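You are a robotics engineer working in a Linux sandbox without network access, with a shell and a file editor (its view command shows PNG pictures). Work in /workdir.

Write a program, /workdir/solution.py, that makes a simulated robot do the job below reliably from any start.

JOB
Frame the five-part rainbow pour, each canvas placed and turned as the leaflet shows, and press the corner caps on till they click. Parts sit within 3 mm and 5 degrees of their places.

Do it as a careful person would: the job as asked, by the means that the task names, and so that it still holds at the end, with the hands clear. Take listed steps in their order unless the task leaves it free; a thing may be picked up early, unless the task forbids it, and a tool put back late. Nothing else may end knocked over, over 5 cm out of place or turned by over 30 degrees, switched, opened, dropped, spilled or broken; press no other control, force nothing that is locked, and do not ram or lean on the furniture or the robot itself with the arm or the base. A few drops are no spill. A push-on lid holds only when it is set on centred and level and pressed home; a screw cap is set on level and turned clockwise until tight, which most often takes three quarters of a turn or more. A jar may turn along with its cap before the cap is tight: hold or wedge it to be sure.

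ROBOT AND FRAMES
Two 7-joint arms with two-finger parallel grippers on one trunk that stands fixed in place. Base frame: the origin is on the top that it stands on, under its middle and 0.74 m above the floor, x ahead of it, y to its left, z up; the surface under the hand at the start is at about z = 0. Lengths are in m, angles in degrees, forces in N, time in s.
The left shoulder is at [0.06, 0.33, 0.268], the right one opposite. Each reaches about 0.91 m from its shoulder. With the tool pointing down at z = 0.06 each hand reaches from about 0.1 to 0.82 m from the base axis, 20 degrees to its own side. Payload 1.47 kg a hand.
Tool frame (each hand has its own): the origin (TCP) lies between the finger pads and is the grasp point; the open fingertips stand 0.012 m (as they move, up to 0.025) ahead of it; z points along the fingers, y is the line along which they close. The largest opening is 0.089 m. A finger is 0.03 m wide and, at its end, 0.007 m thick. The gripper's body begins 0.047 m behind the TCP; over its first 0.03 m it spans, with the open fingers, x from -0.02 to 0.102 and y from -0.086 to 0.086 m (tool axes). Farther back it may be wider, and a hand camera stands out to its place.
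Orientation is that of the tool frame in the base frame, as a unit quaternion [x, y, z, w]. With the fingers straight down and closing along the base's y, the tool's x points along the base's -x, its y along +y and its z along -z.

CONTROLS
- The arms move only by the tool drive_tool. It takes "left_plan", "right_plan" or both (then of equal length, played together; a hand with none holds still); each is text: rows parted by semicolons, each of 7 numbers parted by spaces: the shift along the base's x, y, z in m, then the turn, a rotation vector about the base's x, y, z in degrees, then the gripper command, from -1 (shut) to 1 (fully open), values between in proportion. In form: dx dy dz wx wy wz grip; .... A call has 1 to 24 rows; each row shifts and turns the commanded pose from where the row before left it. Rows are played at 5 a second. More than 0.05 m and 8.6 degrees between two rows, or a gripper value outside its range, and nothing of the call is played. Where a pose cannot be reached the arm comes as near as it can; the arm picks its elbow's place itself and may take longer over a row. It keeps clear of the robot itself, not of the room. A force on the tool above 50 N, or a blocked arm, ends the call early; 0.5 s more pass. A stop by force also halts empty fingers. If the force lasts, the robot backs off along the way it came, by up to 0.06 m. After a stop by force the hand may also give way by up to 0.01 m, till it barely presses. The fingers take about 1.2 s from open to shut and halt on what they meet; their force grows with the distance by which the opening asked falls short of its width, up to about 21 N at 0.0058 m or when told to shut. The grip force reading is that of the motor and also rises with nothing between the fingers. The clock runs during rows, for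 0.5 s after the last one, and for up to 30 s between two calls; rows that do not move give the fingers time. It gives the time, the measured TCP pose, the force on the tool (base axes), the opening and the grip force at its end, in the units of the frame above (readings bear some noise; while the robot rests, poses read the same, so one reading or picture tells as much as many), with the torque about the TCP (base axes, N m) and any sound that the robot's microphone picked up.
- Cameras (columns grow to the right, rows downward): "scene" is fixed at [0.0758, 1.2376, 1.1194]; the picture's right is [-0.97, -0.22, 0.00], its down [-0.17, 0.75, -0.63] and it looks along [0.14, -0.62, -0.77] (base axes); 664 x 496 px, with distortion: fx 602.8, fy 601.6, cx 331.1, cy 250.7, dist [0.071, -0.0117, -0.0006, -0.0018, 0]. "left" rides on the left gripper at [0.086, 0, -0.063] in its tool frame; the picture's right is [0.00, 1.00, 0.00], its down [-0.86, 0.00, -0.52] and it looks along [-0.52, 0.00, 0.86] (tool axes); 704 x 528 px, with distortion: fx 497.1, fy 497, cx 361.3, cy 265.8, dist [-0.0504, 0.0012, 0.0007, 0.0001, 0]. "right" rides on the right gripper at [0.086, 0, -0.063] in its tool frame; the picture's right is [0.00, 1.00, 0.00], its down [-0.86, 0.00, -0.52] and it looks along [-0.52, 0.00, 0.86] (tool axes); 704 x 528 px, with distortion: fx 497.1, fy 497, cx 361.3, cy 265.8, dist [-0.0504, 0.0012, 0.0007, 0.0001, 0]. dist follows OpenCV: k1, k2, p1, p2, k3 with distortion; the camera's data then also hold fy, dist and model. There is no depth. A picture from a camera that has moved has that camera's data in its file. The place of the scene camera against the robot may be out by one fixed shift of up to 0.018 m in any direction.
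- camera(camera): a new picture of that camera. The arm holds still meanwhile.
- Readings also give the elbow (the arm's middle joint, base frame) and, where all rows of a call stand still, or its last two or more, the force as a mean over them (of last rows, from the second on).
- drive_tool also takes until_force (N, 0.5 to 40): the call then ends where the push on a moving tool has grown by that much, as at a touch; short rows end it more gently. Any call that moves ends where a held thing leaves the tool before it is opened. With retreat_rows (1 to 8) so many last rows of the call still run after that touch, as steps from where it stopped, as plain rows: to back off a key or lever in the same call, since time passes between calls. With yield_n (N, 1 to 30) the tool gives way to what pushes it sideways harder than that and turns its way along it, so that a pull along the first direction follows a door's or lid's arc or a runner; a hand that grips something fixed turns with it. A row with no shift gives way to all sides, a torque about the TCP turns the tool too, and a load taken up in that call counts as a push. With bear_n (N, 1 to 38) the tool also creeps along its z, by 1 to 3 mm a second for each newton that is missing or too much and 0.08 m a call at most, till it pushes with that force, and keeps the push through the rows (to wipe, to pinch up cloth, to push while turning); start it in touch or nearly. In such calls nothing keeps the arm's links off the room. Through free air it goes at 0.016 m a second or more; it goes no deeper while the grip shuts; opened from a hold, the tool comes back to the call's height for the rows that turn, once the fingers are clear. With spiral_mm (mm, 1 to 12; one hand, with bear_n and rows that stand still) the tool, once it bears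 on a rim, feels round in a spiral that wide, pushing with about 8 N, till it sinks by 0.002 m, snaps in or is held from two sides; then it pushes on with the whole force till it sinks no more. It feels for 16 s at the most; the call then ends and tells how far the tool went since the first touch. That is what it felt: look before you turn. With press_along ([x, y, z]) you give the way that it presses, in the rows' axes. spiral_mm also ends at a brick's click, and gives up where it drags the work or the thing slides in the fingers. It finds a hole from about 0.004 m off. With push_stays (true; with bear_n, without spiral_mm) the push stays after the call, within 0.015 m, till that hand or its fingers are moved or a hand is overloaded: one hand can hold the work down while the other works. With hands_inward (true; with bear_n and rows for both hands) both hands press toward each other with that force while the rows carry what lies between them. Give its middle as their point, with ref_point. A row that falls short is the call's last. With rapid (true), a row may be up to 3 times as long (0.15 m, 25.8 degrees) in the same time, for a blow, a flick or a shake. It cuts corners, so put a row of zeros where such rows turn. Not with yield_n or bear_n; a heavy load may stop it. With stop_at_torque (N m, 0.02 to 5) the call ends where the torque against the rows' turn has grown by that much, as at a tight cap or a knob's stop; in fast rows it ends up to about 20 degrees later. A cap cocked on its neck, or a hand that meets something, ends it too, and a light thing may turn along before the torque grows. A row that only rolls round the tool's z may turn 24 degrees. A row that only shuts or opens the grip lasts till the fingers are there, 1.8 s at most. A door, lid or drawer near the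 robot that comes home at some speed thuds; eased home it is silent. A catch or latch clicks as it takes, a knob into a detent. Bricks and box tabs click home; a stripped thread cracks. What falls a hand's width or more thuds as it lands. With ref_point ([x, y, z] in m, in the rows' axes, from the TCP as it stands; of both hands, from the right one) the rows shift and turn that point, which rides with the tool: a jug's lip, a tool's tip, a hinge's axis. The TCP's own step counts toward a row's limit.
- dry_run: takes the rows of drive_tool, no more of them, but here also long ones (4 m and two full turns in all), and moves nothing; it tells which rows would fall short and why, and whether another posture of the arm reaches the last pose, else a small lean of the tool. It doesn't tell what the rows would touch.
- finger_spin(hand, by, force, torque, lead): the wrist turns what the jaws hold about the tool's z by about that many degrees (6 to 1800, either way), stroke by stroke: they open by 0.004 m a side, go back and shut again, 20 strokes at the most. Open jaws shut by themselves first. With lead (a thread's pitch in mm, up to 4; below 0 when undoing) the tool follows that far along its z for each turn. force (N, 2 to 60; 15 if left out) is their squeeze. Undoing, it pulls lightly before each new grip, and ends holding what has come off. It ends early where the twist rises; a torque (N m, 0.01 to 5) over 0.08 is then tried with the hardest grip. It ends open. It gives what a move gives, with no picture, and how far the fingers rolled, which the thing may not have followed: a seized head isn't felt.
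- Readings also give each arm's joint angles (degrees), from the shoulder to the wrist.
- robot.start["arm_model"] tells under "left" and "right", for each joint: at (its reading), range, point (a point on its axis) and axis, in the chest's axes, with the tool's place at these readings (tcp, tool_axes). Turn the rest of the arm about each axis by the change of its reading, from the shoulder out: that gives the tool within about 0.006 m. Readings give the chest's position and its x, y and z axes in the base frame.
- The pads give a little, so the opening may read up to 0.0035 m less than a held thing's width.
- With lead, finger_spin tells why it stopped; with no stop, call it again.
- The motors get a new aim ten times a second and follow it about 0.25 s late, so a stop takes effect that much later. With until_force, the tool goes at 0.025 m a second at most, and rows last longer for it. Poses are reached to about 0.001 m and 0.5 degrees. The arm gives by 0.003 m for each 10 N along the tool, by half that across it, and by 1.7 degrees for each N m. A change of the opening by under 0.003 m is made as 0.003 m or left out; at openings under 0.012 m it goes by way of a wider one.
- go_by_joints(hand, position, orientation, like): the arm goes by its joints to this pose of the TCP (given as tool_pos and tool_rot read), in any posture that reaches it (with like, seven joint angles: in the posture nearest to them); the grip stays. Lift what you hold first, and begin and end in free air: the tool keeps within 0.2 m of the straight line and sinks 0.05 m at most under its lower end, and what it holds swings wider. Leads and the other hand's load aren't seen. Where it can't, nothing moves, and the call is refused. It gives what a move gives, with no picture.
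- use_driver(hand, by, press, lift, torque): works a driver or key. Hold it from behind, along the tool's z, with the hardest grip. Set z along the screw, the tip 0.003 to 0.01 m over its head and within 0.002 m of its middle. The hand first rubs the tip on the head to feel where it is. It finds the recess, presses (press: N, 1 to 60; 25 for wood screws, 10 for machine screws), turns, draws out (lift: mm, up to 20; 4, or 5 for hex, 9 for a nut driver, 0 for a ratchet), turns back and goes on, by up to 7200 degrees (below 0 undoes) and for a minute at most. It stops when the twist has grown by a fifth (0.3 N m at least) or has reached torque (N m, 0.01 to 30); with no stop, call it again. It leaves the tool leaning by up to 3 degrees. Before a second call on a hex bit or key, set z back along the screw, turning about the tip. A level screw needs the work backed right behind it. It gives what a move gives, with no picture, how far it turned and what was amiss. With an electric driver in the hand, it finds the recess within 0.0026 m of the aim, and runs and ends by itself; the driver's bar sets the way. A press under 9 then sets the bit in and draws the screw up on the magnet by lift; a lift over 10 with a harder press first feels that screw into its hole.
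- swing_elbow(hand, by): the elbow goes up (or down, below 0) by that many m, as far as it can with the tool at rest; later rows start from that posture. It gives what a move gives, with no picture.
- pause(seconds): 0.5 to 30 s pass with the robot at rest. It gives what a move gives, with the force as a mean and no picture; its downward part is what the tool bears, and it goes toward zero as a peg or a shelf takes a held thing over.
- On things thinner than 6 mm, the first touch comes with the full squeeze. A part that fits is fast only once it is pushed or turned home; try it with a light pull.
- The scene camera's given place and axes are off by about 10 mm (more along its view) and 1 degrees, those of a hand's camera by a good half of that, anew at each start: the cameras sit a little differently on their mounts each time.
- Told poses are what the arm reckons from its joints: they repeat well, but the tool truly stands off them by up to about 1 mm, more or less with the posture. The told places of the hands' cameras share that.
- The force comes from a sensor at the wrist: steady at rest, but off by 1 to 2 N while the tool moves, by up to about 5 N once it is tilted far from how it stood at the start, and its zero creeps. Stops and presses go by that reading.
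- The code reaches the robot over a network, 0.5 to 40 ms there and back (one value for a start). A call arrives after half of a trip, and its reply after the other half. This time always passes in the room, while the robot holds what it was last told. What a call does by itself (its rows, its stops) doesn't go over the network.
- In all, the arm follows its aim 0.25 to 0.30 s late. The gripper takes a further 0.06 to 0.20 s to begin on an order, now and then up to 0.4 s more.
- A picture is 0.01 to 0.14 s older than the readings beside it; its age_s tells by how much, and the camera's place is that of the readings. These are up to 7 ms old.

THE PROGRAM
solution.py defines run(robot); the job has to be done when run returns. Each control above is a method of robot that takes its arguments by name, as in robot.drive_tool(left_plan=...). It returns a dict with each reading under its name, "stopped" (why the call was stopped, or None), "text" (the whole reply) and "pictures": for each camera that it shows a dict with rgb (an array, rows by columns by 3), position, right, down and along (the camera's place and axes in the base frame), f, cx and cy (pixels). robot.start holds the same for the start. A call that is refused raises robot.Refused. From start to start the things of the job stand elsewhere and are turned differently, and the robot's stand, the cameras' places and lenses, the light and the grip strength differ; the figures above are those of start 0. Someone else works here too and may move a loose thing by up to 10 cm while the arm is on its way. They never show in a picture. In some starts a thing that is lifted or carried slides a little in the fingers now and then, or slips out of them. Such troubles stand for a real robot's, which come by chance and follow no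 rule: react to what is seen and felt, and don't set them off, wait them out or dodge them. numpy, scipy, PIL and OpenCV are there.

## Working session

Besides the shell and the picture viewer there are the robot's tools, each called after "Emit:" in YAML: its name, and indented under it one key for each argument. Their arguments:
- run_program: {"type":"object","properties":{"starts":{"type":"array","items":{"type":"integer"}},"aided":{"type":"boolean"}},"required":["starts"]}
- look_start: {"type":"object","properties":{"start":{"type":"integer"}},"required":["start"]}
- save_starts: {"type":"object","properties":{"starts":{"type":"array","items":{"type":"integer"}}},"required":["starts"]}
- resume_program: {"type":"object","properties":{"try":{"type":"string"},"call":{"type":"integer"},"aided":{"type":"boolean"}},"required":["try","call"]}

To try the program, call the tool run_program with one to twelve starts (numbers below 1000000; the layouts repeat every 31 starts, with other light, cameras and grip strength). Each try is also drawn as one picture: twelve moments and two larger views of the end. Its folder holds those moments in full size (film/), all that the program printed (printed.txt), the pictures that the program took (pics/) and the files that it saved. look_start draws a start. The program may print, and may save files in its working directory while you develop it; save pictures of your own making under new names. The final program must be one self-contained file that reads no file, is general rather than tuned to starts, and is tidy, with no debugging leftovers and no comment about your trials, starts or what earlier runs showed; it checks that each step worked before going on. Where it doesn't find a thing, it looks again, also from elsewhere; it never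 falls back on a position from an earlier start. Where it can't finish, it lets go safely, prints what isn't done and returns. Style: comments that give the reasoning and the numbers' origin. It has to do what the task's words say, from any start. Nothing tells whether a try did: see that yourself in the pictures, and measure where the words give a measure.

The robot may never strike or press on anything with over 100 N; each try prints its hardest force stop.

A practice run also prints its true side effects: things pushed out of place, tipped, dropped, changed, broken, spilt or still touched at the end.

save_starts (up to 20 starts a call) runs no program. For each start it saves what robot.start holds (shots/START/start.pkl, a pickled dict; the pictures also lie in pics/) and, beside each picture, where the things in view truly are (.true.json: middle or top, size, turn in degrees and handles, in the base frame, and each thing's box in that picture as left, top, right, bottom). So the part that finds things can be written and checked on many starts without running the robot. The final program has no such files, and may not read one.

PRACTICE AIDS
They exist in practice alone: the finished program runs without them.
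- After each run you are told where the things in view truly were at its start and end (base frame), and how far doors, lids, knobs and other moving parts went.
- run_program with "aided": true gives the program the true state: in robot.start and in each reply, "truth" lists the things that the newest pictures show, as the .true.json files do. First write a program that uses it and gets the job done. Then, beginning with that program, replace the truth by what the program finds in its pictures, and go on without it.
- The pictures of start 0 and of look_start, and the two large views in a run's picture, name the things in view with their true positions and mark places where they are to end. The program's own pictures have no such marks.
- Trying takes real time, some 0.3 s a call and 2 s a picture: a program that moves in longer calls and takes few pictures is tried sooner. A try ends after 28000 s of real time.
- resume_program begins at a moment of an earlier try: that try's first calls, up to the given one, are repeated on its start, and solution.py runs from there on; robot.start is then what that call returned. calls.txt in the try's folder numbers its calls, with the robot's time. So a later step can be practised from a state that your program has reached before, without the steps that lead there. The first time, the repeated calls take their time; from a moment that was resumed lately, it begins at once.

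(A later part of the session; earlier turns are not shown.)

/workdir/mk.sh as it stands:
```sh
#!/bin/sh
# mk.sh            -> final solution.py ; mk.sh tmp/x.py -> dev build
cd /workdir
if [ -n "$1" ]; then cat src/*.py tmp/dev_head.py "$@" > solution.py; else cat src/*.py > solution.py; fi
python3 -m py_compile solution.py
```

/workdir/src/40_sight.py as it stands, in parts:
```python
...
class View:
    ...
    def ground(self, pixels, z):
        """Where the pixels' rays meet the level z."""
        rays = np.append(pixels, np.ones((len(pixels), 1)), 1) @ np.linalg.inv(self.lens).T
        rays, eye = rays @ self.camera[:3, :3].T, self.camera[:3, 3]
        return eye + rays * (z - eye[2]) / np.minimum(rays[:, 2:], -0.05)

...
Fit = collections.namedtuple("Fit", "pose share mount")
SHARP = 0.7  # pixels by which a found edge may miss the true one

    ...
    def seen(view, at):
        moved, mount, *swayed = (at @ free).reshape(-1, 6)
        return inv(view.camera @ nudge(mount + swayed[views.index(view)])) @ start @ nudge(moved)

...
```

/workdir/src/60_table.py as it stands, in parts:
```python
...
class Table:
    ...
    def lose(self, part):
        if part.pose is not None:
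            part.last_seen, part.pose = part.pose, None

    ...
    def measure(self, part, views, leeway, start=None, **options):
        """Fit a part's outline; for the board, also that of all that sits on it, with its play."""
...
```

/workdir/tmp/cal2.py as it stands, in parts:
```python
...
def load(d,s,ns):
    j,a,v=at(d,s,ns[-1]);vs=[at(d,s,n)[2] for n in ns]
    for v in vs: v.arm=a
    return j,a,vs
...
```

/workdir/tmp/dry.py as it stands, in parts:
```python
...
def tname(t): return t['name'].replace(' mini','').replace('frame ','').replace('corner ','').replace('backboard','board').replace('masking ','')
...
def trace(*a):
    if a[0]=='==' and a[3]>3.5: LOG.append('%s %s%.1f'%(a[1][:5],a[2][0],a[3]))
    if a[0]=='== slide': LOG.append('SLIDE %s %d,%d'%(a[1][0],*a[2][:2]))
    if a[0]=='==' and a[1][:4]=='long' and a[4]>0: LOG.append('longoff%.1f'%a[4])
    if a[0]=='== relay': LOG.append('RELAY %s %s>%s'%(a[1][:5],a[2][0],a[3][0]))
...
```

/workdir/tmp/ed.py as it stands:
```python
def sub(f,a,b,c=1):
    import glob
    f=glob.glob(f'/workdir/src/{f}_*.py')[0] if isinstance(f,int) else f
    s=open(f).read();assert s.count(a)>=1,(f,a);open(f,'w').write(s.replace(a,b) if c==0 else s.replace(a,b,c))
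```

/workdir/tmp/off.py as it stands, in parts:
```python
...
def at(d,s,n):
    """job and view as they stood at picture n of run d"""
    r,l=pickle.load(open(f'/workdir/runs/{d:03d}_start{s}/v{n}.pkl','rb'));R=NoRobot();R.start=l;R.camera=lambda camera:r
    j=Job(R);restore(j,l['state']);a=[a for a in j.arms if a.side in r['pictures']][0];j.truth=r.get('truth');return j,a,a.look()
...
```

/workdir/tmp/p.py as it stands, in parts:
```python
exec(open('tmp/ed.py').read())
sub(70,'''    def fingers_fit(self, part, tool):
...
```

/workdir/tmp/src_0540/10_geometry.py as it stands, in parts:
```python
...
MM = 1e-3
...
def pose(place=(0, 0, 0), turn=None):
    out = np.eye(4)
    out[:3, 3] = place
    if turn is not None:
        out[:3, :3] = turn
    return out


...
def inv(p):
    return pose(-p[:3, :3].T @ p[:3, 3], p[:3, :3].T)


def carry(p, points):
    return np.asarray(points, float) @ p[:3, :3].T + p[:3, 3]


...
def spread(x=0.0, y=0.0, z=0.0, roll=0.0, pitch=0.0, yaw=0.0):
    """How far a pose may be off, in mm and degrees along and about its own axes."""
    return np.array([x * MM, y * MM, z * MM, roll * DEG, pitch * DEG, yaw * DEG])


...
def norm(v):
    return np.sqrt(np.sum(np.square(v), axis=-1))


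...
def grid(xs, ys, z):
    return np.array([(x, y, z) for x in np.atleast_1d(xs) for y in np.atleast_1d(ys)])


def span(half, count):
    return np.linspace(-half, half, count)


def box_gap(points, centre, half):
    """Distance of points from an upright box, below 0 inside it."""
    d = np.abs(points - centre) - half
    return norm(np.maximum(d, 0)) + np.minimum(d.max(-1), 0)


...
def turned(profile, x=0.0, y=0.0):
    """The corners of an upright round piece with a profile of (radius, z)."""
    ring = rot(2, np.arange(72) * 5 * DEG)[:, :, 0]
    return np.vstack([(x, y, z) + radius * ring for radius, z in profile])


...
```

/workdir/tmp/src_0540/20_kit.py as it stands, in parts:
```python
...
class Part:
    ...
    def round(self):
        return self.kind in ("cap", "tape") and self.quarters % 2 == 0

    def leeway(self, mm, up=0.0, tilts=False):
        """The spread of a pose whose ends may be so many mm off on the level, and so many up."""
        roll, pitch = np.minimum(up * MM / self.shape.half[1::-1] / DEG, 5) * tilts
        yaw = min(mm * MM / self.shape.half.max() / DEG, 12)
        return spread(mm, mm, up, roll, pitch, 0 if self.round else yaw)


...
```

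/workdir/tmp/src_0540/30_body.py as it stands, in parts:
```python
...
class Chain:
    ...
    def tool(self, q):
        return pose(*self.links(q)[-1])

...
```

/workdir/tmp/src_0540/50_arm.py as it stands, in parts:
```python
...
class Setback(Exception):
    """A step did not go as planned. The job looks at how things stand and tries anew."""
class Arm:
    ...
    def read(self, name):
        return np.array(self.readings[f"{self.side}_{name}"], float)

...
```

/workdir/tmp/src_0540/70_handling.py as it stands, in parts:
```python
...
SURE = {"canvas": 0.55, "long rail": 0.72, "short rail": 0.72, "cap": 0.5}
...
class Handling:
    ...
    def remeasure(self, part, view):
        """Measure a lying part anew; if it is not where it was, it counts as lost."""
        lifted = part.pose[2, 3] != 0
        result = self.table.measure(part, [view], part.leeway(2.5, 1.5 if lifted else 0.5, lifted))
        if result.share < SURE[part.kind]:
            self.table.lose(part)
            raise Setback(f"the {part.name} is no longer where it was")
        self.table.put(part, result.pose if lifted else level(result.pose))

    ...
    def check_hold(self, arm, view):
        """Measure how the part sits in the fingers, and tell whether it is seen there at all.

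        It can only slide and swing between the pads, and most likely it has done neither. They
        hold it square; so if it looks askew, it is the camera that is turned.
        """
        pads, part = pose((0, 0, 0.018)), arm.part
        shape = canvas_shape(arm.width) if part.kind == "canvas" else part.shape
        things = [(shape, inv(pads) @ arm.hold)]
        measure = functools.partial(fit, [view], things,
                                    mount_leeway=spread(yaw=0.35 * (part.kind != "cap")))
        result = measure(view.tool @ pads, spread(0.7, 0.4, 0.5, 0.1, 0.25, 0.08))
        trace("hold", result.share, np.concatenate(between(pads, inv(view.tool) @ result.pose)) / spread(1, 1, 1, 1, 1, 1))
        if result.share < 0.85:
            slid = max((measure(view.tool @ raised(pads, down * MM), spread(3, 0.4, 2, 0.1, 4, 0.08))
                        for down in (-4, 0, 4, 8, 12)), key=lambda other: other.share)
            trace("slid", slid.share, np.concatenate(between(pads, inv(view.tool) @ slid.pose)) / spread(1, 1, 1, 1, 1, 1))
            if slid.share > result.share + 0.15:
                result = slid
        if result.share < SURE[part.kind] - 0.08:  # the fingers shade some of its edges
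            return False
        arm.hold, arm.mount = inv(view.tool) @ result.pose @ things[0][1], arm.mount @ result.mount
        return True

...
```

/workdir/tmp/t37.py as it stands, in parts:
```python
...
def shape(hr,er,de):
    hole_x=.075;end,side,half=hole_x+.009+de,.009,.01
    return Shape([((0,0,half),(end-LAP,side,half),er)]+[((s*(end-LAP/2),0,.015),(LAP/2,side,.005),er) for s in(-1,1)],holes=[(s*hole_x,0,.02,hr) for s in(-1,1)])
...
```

```bash
cd /workdir && cat > tmp/e.py <<'E'
exec(open('tmp/ed.py').read())
sub(70,'''        It can only slide and swing between the pads, and most likely it has done neither. They
        hold it square; so if it looks askew, it is the camera that is turned.
        """''','''        It can only slide and swing between the pads, and most likely it has done neither. They
        hold it square and centred; where it does not look so, it is the camera that is off.
        """''')
sub(70,'''mount_leeway=spread(yaw=0.35 * (part.kind != "cap")))''','''mount_leeway=spread(0.6, yaw=0.35 * (part.kind != "cap")))''')
sub(70,'''spread(0.7, 0.4, 0.5, 0.1, 0.25, 0.08))''','''spread(0.7, 0, 0.5, 0.1, 0.25, 0.08))''')
sub(70,'''spread(3, 0.4, 2, 0.1, 4, 0.08))''','''spread(3, 0, 2, 0.1, 4, 0.08))''')
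sub(70,'''        if result.share < SURE[part.kind]:
            self.table.lose(part)
            raise Setback(f"the {part.name} is no longer where it was")''','''        if result.share < SURE[part.kind] + 0.1:  # seen only from afar, it may be 10 mm off
            wide = self.table.measure(part, [view], part.leeway(6, 1.5, lifted))
            trace("wide", part.name, result.share, wide.share, (wide.pose - part.pose)[:3, 3] / MM)
            result = wide if wide.share > SURE[part.kind] + 0.12 else result
        if result.share < SURE[part.kind]:
            self.table.lose(part)
            raise Setback(f"the {part.name} is no longer where it was")''')
E
python3 tmp/e.py
cat > tmp/t7.py <<'E'
import sys;__name__='x';exec(open('/workdir/tmp/t4.py').read())
for D in sorted(glob.glob('/workdir/runs/0%s_start*'%sys.argv[1])):
    d,s=map(int,re.findall(r'(\d+)_start(\d+)',D)[0])
    for name,n in re.findall(r'Setback: the ([a-z ]+) is no longer where it was\n +v(\d+)',open(D+'/log.txt').read()):
        if name=='board': continue
        j,a,v=at(d,s,int(n));aim=v.ground(np.array([[352.,250]]),0)[0]
        p=min([p for p in j.table.parts if p.name==name and p.pose is not None and p not in j.table.seated],key=lambda p:box_gap(carry(inv(p.pose),v.tool[:3,3]*(1,1,0)),0,p.shape.half))
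        t=min([t for t in j.truth if tname(t)==name] or [dict(centre=(9,9,9))],key=lambda t:norm(p.pose[:3,3]-t['centre']));e0=norm(p.pose[:2,3]-t['centre'][:2])/MM
        try: j.hands.remeasure(p,v);o='%.1f'%(norm(p.pose[:2,3]-t['centre'][:2])/MM)
        except Setback: o='lost'
        print(d,s,n,name,'was off %.1f ->'%e0,o)
E
python3 tmp/t7.py '4[56]' | sed 's/   v-1 wide [a-z ]*/  /' | paste - - | cut -c1-130
```

```text
  0.02 0.01 [-3.24  5.44  0.04]	45 37 23 blue canvas was off 77.6 -> lost
  0.23 1.00 [ 1.13  5.03 -0.45]	46 53 56 short rail was off 5.5 -> 0.3
  0.35 0.84 [-6.91  1.94 -0.52]	46 53 68 cap was off 7.1 -> 0.5
  0.43 0.39 [-2.49  2.97  0.09]	46 54 78 cap was off 5.9 -> lost
  0.37 0.94 [ 5.75 -4.96  0.18]	46 59 30 blue canvas was off 7.9 -> 1.7
  0.38 0.97 [ 4.55 -5.1  -0.12]	46 59 45 yellow canvas was off 7.3 -> 1.3
  0.08 0.98 [-1.5  -9.92 -0.04]	46 59 50 green canvas was off 9.5 -> 0.5
  0.30 0.30 [-2.26 -3.33  0.55]	46 59 55 red canvas was off 6.9 -> lost
  0.32 0.49 [-1.98 -1.2  -0.23]	46 59 85 long rail was off 6.5 -> lost
  0.15 0.15 [-1.96  1.22 -0.07]	46 59 96 long rail was off 8.9 -> lost
  0.22 0.98 [ 0.63 -7.71 -0.35]	46 59 106 long rail was off 7.3 -> 0.5
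  0.21 0.99 [ 1.85 -5.33 -0.22]	46 59 116 long rail was off 5.5 -> 0.3
  0.17 0.96 [ 2.29 -5.11 -0.4 ]	46 59 129 long rail was off 5.3 -> 0.4
  0.32 0.35 [ 2.1  -5.41 -0.45]	46 59 150 short rail was off 6.9 -> lost
  0.42 1.00 [ 5.42 -3.68 -0.81]	46 59 159 short rail was off 6.8 -> 0.2
  0.34 0.30 [ 5.37 -7.45 -0.3 ]	46 59 174 cap was off 8.2 -> lost
  0.13 0.24 [-1.48 -8.82 -0.34]	46 59 190 cap was off 8.8 -> lost
```

```bash
cd /workdir && cat > tmp/e.py <<'E'
exec(open('tmp/ed.py').read())
sub(70,'''        result = self.table.measure(part, [view], part.leeway(2.5, 1.5 if lifted else 0.5, lifted))
''','''        measure = functools.partial(self.table.measure, part, [view],
                                    part.leeway(2.5, 1.5 if lifted else 0.5, lifted))
        result = measure(part.pose)
''')
sub(70,'''            wide = self.table.measure(part, [view], part.leeway(6, 1.5, lifted))
''','''            wide = max((measure(measure(pose(shift) @ part.pose).pose)
                        for shift in grid(span(0.006, 3), span(0.006, 3), 0)), key=share_of)
''')
sub(70,'''key=lambda other: other.share)''','''key=share_of)''')
sub(40,'''SHARP = 0.7''','''share_of = operator.attrgetter("share")
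SHARP = 0.7''')
E
python3 tmp/e.py; sed -n 1,30p src/10_geometry.py | grep -n "import\|first"; python3 tmp/t7.py '4[56]' | sed 's/   v-1 wide [a-z ]*/  /' | paste - - | cut -c1-130
```

```text
1:import collections
2:import functools
3:import itertools
4:import operator
6:import cv2
7:import numpy as np
8:from scipy.spatial.transform import Rotation
13:first = operator.itemgetter(0)  # offers are tuples that begin with their cost or their worth
  0.02 0.03 [4.84 3.6  0.01]	45 37 23 blue canvas was off 77.6 -> lost
  0.23 1.00 [ 1.22  5.24 -0.24]	46 53 56 short rail was off 5.5 -> 0.2
  0.35 0.86 [-6.87  1.82 -0.3 ]	46 53 68 cap was off 7.1 -> 0.5
  0.43 0.95 [-6.05  2.66 -0.27]	46 54 78 cap was off 5.9 -> 1.1
  0.37 0.94 [ 5.75 -4.96  0.18]	46 59 30 blue canvas was off 7.9 -> 1.7
  0.38 0.98 [ 4.55 -5.1  -0.12]	46 59 45 yellow canvas was off 7.3 -> 1.3
  0.08 0.98 [-1.48 -9.91  0.01]	46 59 50 green canvas was off 9.5 -> 0.5
  0.30 0.84 [-3.6  -7.11  0.19]	46 59 55 red canvas was off 6.9 -> 1.8
  0.32 0.85 [-2.06 -7.75 -0.07]	46 59 85 long rail was off 6.5 -> 2.7
  0.15 0.53 [-1.63 -5.93  0.05]	46 59 96 long rail was off 8.9 -> lost
  0.22 0.97 [ 0.65 -7.68 -0.18]	46 59 106 long rail was off 7.3 -> 0.4
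  0.21 0.99 [ 1.84 -5.32 -0.14]	46 59 116 long rail was off 5.5 -> 0.3
  0.17 0.98 [ 2.34 -5.09 -0.2 ]	46 59 129 long rail was off 5.3 -> 0.3
  0.32 0.87 [-3.9  -6.5  -0.46]	46 59 150 short rail was off 6.9 -> 1.5
  0.42 1.00 [ 5.14 -3.66 -0.55]	46 59 159 short rail was off 6.8 -> 0.5
  0.34 0.87 [-3.3  -7.83 -0.23]	46 59 174 cap was off 8.2 -> 1.8
  0.13 0.73 [-5.37 -6.83 -0.12]	46 59 190 cap was off 8.8 -> 2.8
```

```bash
cd /workdir && cat > tmp/e.py <<'E'
exec(open('tmp/ed.py').read())
sub(70,'''span(0.006, 3), 0)), key=share_of)''','''span(0.006, 3), 0)),
                       key=lambda other: other.share - 5 * norm((other.pose - part.pose)[:3, 3]))''')
sub(70,'''key=share_of)''','''key=lambda other: other.share)''')
sub(40,'''share_of = operator.attrgetter("share")
''','')
E
python3 tmp/e.py; ./mk.sh tmp/e_job.py
```

```text
(no output)
```

Emit:
run_program:
  starts: [42,59,31,60,61,63]
  aided: true

```text
start 42: the program ran to its end; ended at 676 s after 442 calls; force stops 0; side effects: none; picture: runs/051_start42/film.png
truly, at the start (base frame, m): frame backboard middle [0.235, 0.231, 0.02], turned -85.0 degrees; red mini canvas middle [0.218, -0.122, 0.008], turned 133.0 degrees; yellow mini canvas middle [0.348, 0.725, 0.008], turned -78.0 degrees; green mini canvas middle [0.406, -0.024, 0.008], turned -164.0 degrees; blue mini canvas middle [0.351, 0.609, 0.008], turned 108.0 degrees; purple mini canvas middle [0.543, 0.568, 0.008], turned -45.0 degrees; long frame rail middle [0.368, 0.242, 0.01], turned -89.0 degrees; short frame rail middle [0.163, 0.563, 0.01], turned -4.0 degrees; long frame rail middle [0.437, 0.309, 0.01], turned -86.0 degrees; short frame rail middle [0.286, -0.26, 0.01], turned -136.0 degrees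; corner cap middle [0.498, -0.051, 0.008], turned 179.0 degrees; corner cap middle [0.474, 0.031, 0.008], turned 10.0 degrees; corner cap middle [0.349, -0.146, 0.008], turned -127.0 degrees; frame leaflet middle [0.614, 0.224, 0.133], turned -93.0 degrees
truly, at the end (base frame, m): frame backboard middle [0.29, 0.24, 0.02], turned -85.0 degrees; red mini canvas middle [0.279, 0.376, 0.019], turned -85.0 degrees; yellow mini canvas middle [0.284, 0.308, 0.019], turned -85.0 degrees; green mini canvas middle [0.29, 0.24, 0.019], turned -85.0 degrees; blue mini canvas middle [0.296, 0.173, 0.019], turned -85.0 degrees; purple mini canvas middle [0.302, 0.105, 0.019], turned -85.0 degrees; long frame rail middle [0.215, 0.234, 0.021], turned -85.0 degrees; short frame rail middle [0.305, 0.055, 0.021], turned -175.0 degrees; long frame rail middle [0.365, 0.247, 0.021], turned 95.0 degrees; short frame rail middle [0.274, 0.426, 0.021], turned -175.0 degrees; corner cap middle [0.08, 0.02, 0.008], turned 118.0 degrees; corner cap middle [0.38, 0.061, 0.039], turned 133.0 degrees; corner cap middle [0.231, 0.049, 0.039], turned 31.0 degrees; corner cap middle [0.349, 0.432, 0.039], turned 65.0 degrees
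Setback: no arm gets at the cap
Setback: no arm gets at the cap
Setback: no arm gets at the cap
Setback: no arm gets at the cap
Setback: no arm gets at the cap
Not done: cap, cap, cap, cap cpu 288

start 59: the program ran to its end; ended at 662 s after 487 calls; force stops 0; side effects: none; picture: runs/051_start59/film.png
truly, at the start (base frame, m): frame backboard middle [0.287, 0.21, 0.02], turned -105.0 degrees; red mini canvas middle [0.316, -0.16, 0.008], turned 161.0 degrees; yellow mini canvas middle [0.377, 0.563, 0.008], turned 177.0 degrees; green mini canvas middle [0.491, -0.168, 0.008], turned -61.0 degrees; blue mini canvas middle [0.2, 0.568, 0.008], turned 41.0 degrees; purple mini canvas middle [0.581, 0.485, 0.008], turned -19.0 degrees; long frame rail middle [0.464, 0.142, 0.01], turned -92.0 degrees; short frame rail middle [0.252, 0.448, 0.01], turned -2.0 degrees; long frame rail middle [0.516, 0.117, 0.01], turned -92.0 degrees; short frame rail middle [0.276, -0.049, 0.01], turned 11.0 degrees; corner cap middle [0.247, -0.19, 0.008], turned -89.0 degrees; corner cap middle [0.399, -0.088, 0.008], turned -41.0 degrees; frame leaflet middle [0.699, 0.197, 0.133], turned -88.0 degrees
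truly, at the end (base frame, m): frame backboard middle [0.288, 0.21, 0.02], turned -105.0 degrees; red mini canvas middle [0.322, 0.341, 0.019], turned -105.0 degrees; yellow mini canvas middle [0.304, 0.276, 0.019], turned -105.0 degrees; green mini canvas middle [0.287, 0.21, 0.019], turned -105.0 degrees; blue mini canvas middle [0.271, 0.144, 0.019], turned -105.0 degrees; purple mini canvas middle [0.254, 0.079, 0.019], turned -105.0 degrees; long frame rail middle [0.361, 0.192, 0.021], turned -105.0 degrees; short frame rail middle [0.335, 0.39, 0.021], turned -14.0 degrees; long frame rail middle [0.215, 0.229, 0.021], turned -105.0 degrees; short frame rail middle [0.242, 0.03, 0.021], turned 166.0 degrees; corner cap middle [0.407, 0.371, 0.039], turned -175.0 degrees; corner cap middle [0.262, 0.409, 0.039], turned 13.0 degrees; corner cap middle [0.314, 0.011, 0.039], turned -107.0 degrees; corner cap middle [0.168, 0.049, 0.039], turned -127.0 degrees
Setback: the fingers met something on their way down to the green canvas
Setback: the right arm cannot get at the cap
The frame is finished. cpu 49

start 31: the program ran to its end; ended at 600 s after 462 calls; force stops 0; side effects: none; picture: runs/051_start31/film.png
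truly, at the start (base frame, m): frame backboard middle [0.314, 0.348, 0.02], turned -92.0 degrees; red mini canvas middle [0.384, -0.228, 0.008], turned -111.0 degrees; yellow mini canvas middle [0.277, 0.618, 0.008], turned -114.0 degrees; green mini canvas middle [0.53, -0.106, 0.008], turned 5.0 degrees; blue mini canvas middle [0.189, 0.76, 0.008], turned -28.0 degrees; purple mini canvas middle [0.477, 0.656, 0.008], turned 180.0 degrees; long frame rail middle [0.466, 0.331, 0.01], turned -91.0 degrees; long frame rail middle [0.504, 0.395, 0.01], turned -90.0 degrees; short frame rail middle [0.207, 0.024, 0.01], turned -10.0 degrees; corner cap middle [0.316, -0.135, 0.008], turned -27.0 degrees; corner cap middle [0.372, 0.093, 0.008], turned -117.0 degrees; corner cap middle [0.262, 0.076, 0.008], turned -180.0 degrees; corner cap middle [0.452, 0.022, 0.008], turned -63.0 degrees; frame leaflet middle [0.675, 0.353, 0.133], turned -95.0 degrees
truly, at the end (base frame, m): frame backboard middle [0.315, 0.348, 0.02], turned -92.0 degrees; red mini canvas middle [0.32, 0.484, 0.019], turned -92.0 degrees; yellow mini canvas middle [0.318, 0.416, 0.019], turned -92.0 degrees; green mini canvas middle [0.315, 0.348, 0.019], turned -92.0 degrees; blue mini canvas middle [0.312, 0.28, 0.019], turned -92.0 degrees; purple mini canvas middle [0.31, 0.213, 0.019], turned -92.0 degrees; long frame rail middle [0.39, 0.345, 0.021], turned 88.0 degrees; short frame rail middle [0.308, 0.162, 0.021], turned 178.0 degrees; long frame rail middle [0.239, 0.351, 0.021], turned 88.0 degrees; short frame rail middle [0.322, 0.535, 0.021], turned 178.0 degrees; corner cap middle [0.233, 0.165, 0.039], turned -79.0 degrees; corner cap middle [0.383, 0.16, 0.039], turned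 166.0 degrees; corner cap middle [0.247, 0.537, 0.039], turned -159.0 degrees; corner cap middle [0.396, 0.531, 0.039], turned 121.0 degrees
The frame is finished. cpu 36

start 60: the program ran to its end; ended at 1331 s after 862 calls; force stops 0; side effects: none; picture: runs/051_start60/film.png
truly, at the start (base frame, m): frame backboard middle [0.25, 0.01, 0.02], turned 116.0 degrees; red mini canvas middle [0.591, -0.394, 0.008], turned -50.0 degrees; yellow mini canvas middle [0.21, 0.318, 0.008], turned 13.0 degrees; green mini canvas middle [0.431, -0.431, 0.008], turned -112.0 degrees; blue mini canvas middle [0.304, 0.447, 0.008], turned 121.0 degrees; purple mini canvas middle [0.512, 0.386, 0.008], turned -157.0 degrees; long frame rail middle [0.552, 0.007, 0.01], turned 91.0 degrees; short frame rail middle [0.405, 0.269, 0.01], turned 6.0 degrees; long frame rail middle [0.484, 0.013, 0.01], turned -97.0 degrees; short frame rail middle [0.276, -0.33, 0.01], turned 11.0 degrees; corner cap middle [0.21, -0.398, 0.008], turned 73.0 degrees; corner cap middle [0.142, -0.232, 0.008], turned -170.0 degrees; corner cap middle [0.3, -0.261, 0.008], turned -16.0 degrees; corner cap middle [0.479, -0.247, 0.008], turned -162.0 degrees; frame leaflet middle [0.701, -0.07, 0.133], turned -86.0 degrees
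truly, at the end (base frame, m): frame backboard middle [0.25, 0.01, 0.02], turned 116.0 degrees; red mini canvas middle [0.19, 0.132, 0.019], turned -64.0 degrees; yellow mini canvas middle [0.219, 0.071, 0.019], turned -64.0 degrees; green mini canvas middle [0.25, 0.01, 0.019], turned -64.0 degrees; blue mini canvas middle [0.28, -0.051, 0.019], turned -64.0 degrees; purple mini canvas middle [0.311, -0.111, 0.019], turned -64.0 degrees; long frame rail middle [0.182, -0.024, 0.021], turned 116.0 degrees; short frame rail middle [0.332, -0.156, 0.021], turned -154.0 degrees; long frame rail middle [0.317, 0.044, 0.021], turned 116.0 degrees; short frame rail middle [0.167, 0.177, 0.021], turned -154.0 degrees; corner cap middle [0.399, -0.123, 0.039], turned 23.0 degrees
Setback: a cap is missing
Setback: a cap is missing
Setback: a cap is missing
Setback: a cap is missing
Setback: a cap is missing
Not done: cap, cap, cap, cap cpu 195

start 61: the program ran to its end; ended at 686 s after 505 calls; force stops 0; side effects: none; picture: runs/051_start61/film.png
truly, at the start (base frame, m): frame backboard middle [0.258, 0.291, 0.02], turned -93.0 degrees; red mini canvas middle [0.28, -0.037, 0.008], turned -109.0 degrees; yellow mini canvas middle [0.162, 0.608, 0.008], turned -62.0 degrees; green mini canvas middle [0.125, 0.002, 0.008], turned 149.0 degrees; blue mini canvas middle [0.294, 0.726, 0.008], turned -73.0 degrees; purple mini canvas middle [0.445, 0.595, 0.008], turned -97.0 degrees; long frame rail middle [0.385, 0.253, 0.01], turned -92.0 degrees; short frame rail middle [0.17, 0.524, 0.01], turned -1.0 degrees; long frame rail middle [0.446, 0.35, 0.01], turned 94.0 degrees; short frame rail middle [0.267, -0.301, 0.01], turned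 -171.0 degrees; corner cap middle [0.321, -0.145, 0.008], turned -127.0 degrees; corner cap middle [0.224, 0.051, 0.008], turned 22.0 degrees; corner cap middle [0.51, -0.137, 0.008], turned 15.0 degrees; corner cap middle [0.194, -0.143, 0.008], turned 168.0 degrees; frame leaflet middle [0.625, 0.342, 0.133], turned -92.0 degrees
truly, at the end (base frame, m): frame backboard middle [0.259, 0.291, 0.02], turned -93.0 degrees; red mini canvas middle [0.266, 0.427, 0.019], turned -94.0 degrees; yellow mini canvas middle [0.262, 0.359, 0.019], turned -93.0 degrees; green mini canvas middle [0.258, 0.291, 0.019], turned -93.0 degrees; blue mini canvas middle [0.255, 0.223, 0.019], turned -93.0 degrees; purple mini canvas middle [0.253, 0.155, 0.019], turned -93.0 degrees; long frame rail middle [0.183, 0.295, 0.021], turned -93.0 degrees; short frame rail middle [0.25, 0.106, 0.021], turned -3.0 degrees; long frame rail middle [0.334, 0.287, 0.021], turned 87.0 degrees; short frame rail middle [0.268, 0.477, 0.021], turned 178.0 degrees; corner cap middle [0.175, 0.109, 0.039], turned 22.0 degrees; corner cap middle [0.343, 0.473, 0.039], turned 95.0 degrees; corner cap middle [0.324, 0.102, 0.039], turned -64.0 degrees; corner cap middle [0.193, 0.48, 0.039], turned -78.0 degrees
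Setback: the fingers met something on their way down to the purple canvas
The frame is finished. cpu 63

start 63: the program ran to its end; ended at 600 s after 453 calls; force stops 0; side effects: none; picture: runs/051_start63/film.png
truly, at the start (base frame, m): frame backboard middle [0.272, 0.272, 0.02], turned -93.0 degrees; red mini canvas middle [0.276, -0.004, 0.008], turned 144.0 degrees; green mini canvas middle [0.393, -0.112, 0.008], turned -85.0 degrees; blue mini canvas middle [0.192, 0.73, 0.008], turned -167.0 degrees; purple mini canvas middle [0.405, 0.63, 0.008], turned -2.0 degrees; long frame rail middle [0.434, 0.355, 0.01], turned -88.0 degrees; short frame rail middle [0.289, 0.506, 0.01], turned 7.0 degrees; long frame rail middle [0.482, 0.187, 0.01], turned -91.0 degrees; short frame rail middle [0.101, -0.006, 0.01], turned -72.0 degrees; corner cap middle [0.264, -0.155, 0.008], turned -74.0 degrees; corner cap middle [0.428, -0.039, 0.008], turned -7.0 degrees; corner cap middle [0.613, -0.04, 0.008], turned -35.0 degrees; corner cap middle [0.568, -0.065, 0.008], turned 10.0 degrees; frame leaflet middle [0.697, 0.316, 0.133], turned -86.0 degrees
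truly, at the end (base frame, m): frame backboard middle [0.279, 0.271, 0.02], turned -93.0 degrees; red mini canvas middle [0.287, 0.407, 0.019], turned -93.0 degrees; yellow mini canvas middle [0.283, 0.339, 0.019], turned -93.0 degrees; green mini canvas middle [0.278, 0.271, 0.019], turned -93.0 degrees; blue mini canvas middle [0.275, 0.203, 0.019], turned -93.0 degrees; purple mini canvas middle [0.271, 0.136, 0.019], turned -93.0 degrees; long frame rail middle [0.354, 0.267, 0.021], turned -93.0 degrees; short frame rail middle [0.268, 0.085, 0.021], turned -3.0 degrees; long frame rail middle [0.203, 0.275, 0.021], turned -93.0 degrees; short frame rail middle [0.289, 0.457, 0.021], turned -3.0 degrees; corner cap middle [0.343, 0.081, 0.039], turned -80.0 degrees; corner cap middle [0.365, 0.453, 0.039], turned -154.0 degrees; corner cap middle [0.215, 0.461, 0.039], turned 100.0 degrees; corner cap middle [0.193, 0.09, 0.039], turned -53.0 degrees
The frame is finished. cpu 38
```

```bash
cd /workdir; for s in 42 60; do echo "== $s"; grep -v "alone\|peck\|press\|above\| board \| seat " runs/051_start$s/log.txt | cut -c1-120 | awk '/== cap/{p=1} p' | uniq -c -f1 | cut -c8- | head -60; done
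```

```text
== 42
    v69 == cap left 0.22 0.00
    v71 hold 1.00 [-0.16  0.    0.06  0.    0.    0.  ]
    v71 pin 0.80 [-0.63 -0.13  0.  ] [349.2  431.66  30.97]
    v72 hold 0.94 [-0.1  -0.   -0.02 -0.   -0.   -0.  ]
    v72 pin 0.47 [-0.75 -0.09  0.  ] [348.26 431.41  30.89]
    v72 down [-0.97 -0.13  2.66]
    v73 advance call 363 t 520.00
    v74 advance call 373 t 532.50
    v74 == cap left 0.27 0.00
    v76 hold 1.00 [-0.21  0.    0.09 -0.    0.    0.  ]
    v76 pin 0.84 [-0.19 -0.05  0.  ] [378.87  61.12  30.82]
    v77 hold 1.00 [-0.07  0.    0.09 -0.    0.   -0.  ]
    v77 pin 0.71 [-1.04 -0.01  0.  ] [379.11  61.26  30.98]
    v77 down [ 0.49 -0.37  2.04]
    v78 advance call 394 t 567.10
    v79 advance call 407 t 586.60
    v79 == cap left 1.65 0.00
    v81 hold 0.77 [ 0.13  0.    0.11  0.    0.   -0.  ]
    v81 slid 0.81 [-0.24  0.    0.51 -0.    0.57  0.  ]
    v81 pin 0.75 [-0.43  0.23  0.  ] [229.9   49.23  31.74]
    v82 hold 0.92 [ 0.03 -0.    0.01 -0.    0.   -0.  ]
    v82 pin 0.58 [-0.16  0.07  0.  ] [231.34  49.29  31.4 ]
    v82 down [-0.09  0.34  2.48]
    v83 advance call 428 t 623.30
    v84 advance call 439 t 641.00
    v84 relay? inf inf 1.97
 Setback: no arm gets at the cap
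    v84 advance call 439 t 641.00
    v84 relay? inf inf 1.97
 Setback: no arm gets at the cap
    v84 advance call 439 t 641.00
    v84 relay? inf inf 1.97
 Setback: no arm gets at the cap
    v84 advance call 439 t 641.00
    v84 relay? inf inf 1.97
 Setback: no arm gets at the cap
    v84 advance call 439 t 641.00
    v84 relay? inf inf 1.97
 Setback: no arm gets at the cap
    v84 advance call 439 t 641.00
    v84 relay? inf inf 1.97
 Setback: no arm gets at the cap
    v84 advance call 439 t 641.00
    v84 relay? inf inf 1.97
 Setback: no arm gets at the cap
    v84 advance call 439 t 641.00
    v84 relay? inf inf 1.97
 Setback: no arm gets at the cap
    v84 advance call 439 t 641.00
    v84 relay? inf inf 1.97
 Setback: no arm gets at the cap
    v84 advance call 439 t 641.00
    v84 relay? inf inf 1.97
 Setback: no arm gets at the cap
    v84 advance call 439 t 641.00
    v84 relay? inf inf 1.97
 Setback: no arm gets at the cap
    v84 advance call 439 t 641.00
    v84 relay? inf inf 1.97
 Setback: no arm gets at the cap
== 60
    v74 == cap right 0.01 0.00
    v76 hold 1.00 [ 0.31  0.    0.11 -0.   -0.   -0.  ]
    v76 pin 0.59 [-0.51  0.25  0.  ] [ 399.46 -123.26   30.63]
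    v77 hold 0.97 [ 0.02  0.   -0.01  0.   -0.   -0.  ]
    v77 pin 0.74 [-0.99 -0.1   0.  ] [ 399.7  -123.04   30.77]
    v77 down [-0.15 -0.34  2.43]
    v78 advance call 391 t 539.70
    v79 advance call 401 t 552.10
    v79 == cap right 0.51 0.00
    v81 hold 1.00 [ 0.33  0.    0.09 -0.   -0.    0.  ]
    v81 pin 0.79 [-0.78  0.05  0.  ] [ 265.64 -189.55   30.59]
    v82 hold 1.00 [ 0.03  0.   -0.03 -0.   -0.    0.  ]
    v82 pin 0.56 [-0.73 -0.    0.  ] [ 265.5  -189.29   30.96]
    v82 down [-0.11  0.13  1.68]
    v83 advance call 419 t 575.10
    v84 advance call 432 t 591.50
    v84 == cap right 2.43 0.90
    v85 wide cap 0.05 0.11 [ 6.32 -0.31 -0.02]
 Setback: the cap is no longer where it was
    v85 advance call 436 t 601.30
 Setback: a cap is not to be found
    v129 advance call 571 t 830.60
 Setback: a cap is not to be found
    v173 advance call 691 t 1025.00
 Setback: a cap is not to be found
    v215 advance call 813 t 1246.50
    v215 == cap right 2.82 2.50
    v217 hold 0.88 [ 1.12  0.    0.41 -0.   -0.01  0.  ]
    v217 pin 0.95 [-0.01  0.02  0.  ] [ 99.55 142.97  30.46]
    v218 hold 0.84 [ 0.    0.    0.03 -0.   -0.    0.  ]
    v218 slid 0.88 [ 0.09  0.   -0.11 -0.   -0.54  0.  ]
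    v218 pin 0.94 [ 0.05 -0.01  0.  ] [100.28 143.25  30.28]
    v218 down [-0.7  -0.44  2.47]
    v219 advance call 839 t 1282.10
    v220 advance call 856 t 1319.00
 Setback: a cap is missing
    v220 advance call 856 t 1319.00
 Setback: a cap is missing
    v220 advance call 856 t 1319.00
 Setback: a cap is missing
    v220 advance call 856 t 1319.00
 Setback: a cap is missing
    v220 advance call 856 t 1319.00
 Setback: a cap is missing
    v220 advance call 856 t 1319.00
 Setback: a cap is missing
    v220 advance call 856 t 1319.00
 Setback: a cap is missing
    v220 advance call 856 t 1319.00
 Setback: a cap is missing
    v220 advance call 856 t 1319.00
 Setback: a cap is missing
    v220 advance call 856 t 1319.00
 Setback: a cap is missing
    v220 advance call 856 t 1319.00
 Setback: a cap is missing
    v220 advance call 856 t 1319.00
 Setback: a cap is missing
    v220 advance call 856 t 1319.00
 Setback: a cap is missing
```

```bash
cd /workdir && cat > tmp/t8.py <<'E'
import pickle,glob,sys,itertools
D='/workdir/runs/%03d_start%s'%(int(sys.argv[1]),sys.argv[2]);seen={}
for n in range(len(glob.glob(D+'/v*.pkl'))):
    r,l=pickle.load(open(f'{D}/v{n}.pkl','rb'))
    for t in r['truth']:
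        if sys.argv[3] in t['name']: seen.setdefault(tuple(round(c,2) for c in t['centre'])+(t.get('tilt'),),[]).append(n)
for k,v in seen.items(): print(k,len(v),v[:14])
E
python3 tmp/t8.py 51 60 cap; python3 tmp/t8.py 51 42 cap; python3 tmp/t8.py 46 42 cap
```

```text
(0.21, -0.4, 0.01, 0) 217 [0, 1, 2, 3, 4, 5, 6, 7, 8, 9, 10, 11, 12, 13]
(0.14, -0.23, 0.01, 0) 221 [0, 1, 2, 3, 4, 5, 6, 7, 8, 9, 10, 11, 12, 13]
(0.3, -0.26, 0.01, 0) 81 [0, 1, 2, 3, 4, 5, 6, 7, 8, 9, 10, 11, 12, 13]
(0.48, -0.25, 0.01, 0) 76 [0, 1, 2, 3, 4, 5, 6, 7, 8, 9, 10, 11, 12, 13]
(0.4, -0.12, 0.1, 0) 1 [76]
(0.4, -0.12, 0.06, 0) 1 [77]
(0.4, -0.12, 0.04, 0) 143 [78, 79, 80, 81, 82, 83, 84, 85, 86, 87, 88, 89, 90, 91]
(0.26, -0.19, 0.1, 0) 1 [81]
(0.27, -0.19, 0.06, 0) 1 [82]
(0.27, -0.19, 0.04, 0) 138 [83, 84, 85, 86, 87, 88, 89, 90, 91, 92, 93, 94, 95, 96]
(0.13, 0.14, 0.1, 1) 1 [217]
(0.1, 0.14, 0.06, 1) 1 [218]
(0.1, 0.14, 0.04, 0) 2 [219, 220]
(0.08, 0.02, 0.01, 0) 31 [0, 2, 3, 4, 7, 8, 9, 10, 11, 12, 13, 14, 15, 28]
(0.5, -0.05, 0.01, 0) 76 [0, 1, 2, 3, 4, 5, 6, 7, 8, 9, 10, 11, 12, 13]
(0.47, 0.03, 0.01, 0) 81 [0, 1, 2, 3, 4, 5, 6, 7, 8, 9, 10, 11, 12, 13]
(0.35, -0.15, 0.01, 0) 71 [0, 1, 2, 3, 4, 5, 6, 7, 8, 9, 10, 11, 12, 13]
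(0.35, 0.43, 0.1, 0) 1 [71]
(0.35, 0.43, 0.06, 0) 1 [72]
(0.35, 0.43, 0.04, 0) 12 [73, 74, 75, 76, 77, 78, 79, 80, 81, 82, 83, 84]
(0.38, 0.06, 0.1, 0) 1 [76]
(0.38, 0.06, 0.06, 0) 1 [77]
(0.38, 0.06, 0.04, 0) 7 [78, 79, 80, 81, 82, 83, 84]
(0.23, 0.05, 0.1, 0) 1 [81]
(0.23, 0.05, 0.06, 0) 1 [82]
(0.23, 0.05, 0.04, 0) 2 [83, 84]
(0.08, 0.02, 0.01, 0) 43 [0, 2, 3, 4, 7, 8, 9, 10, 11, 12, 13, 14, 15, 16]
(0.5, -0.05, 0.01, 0) 124 [0, 1, 2, 3, 4, 5, 6, 7, 8, 9, 10, 11, 12, 13]
(0.47, 0.03, 0.01, 0) 124 [0, 1, 2, 3, 4, 5, 6, 7, 8, 9, 10, 11, 12, 13]
(0.35, -0.15, 0.01, 0) 124 [0, 1, 2, 3, 4, 5, 6, 7, 8, 9, 10, 11, 12, 13]
```

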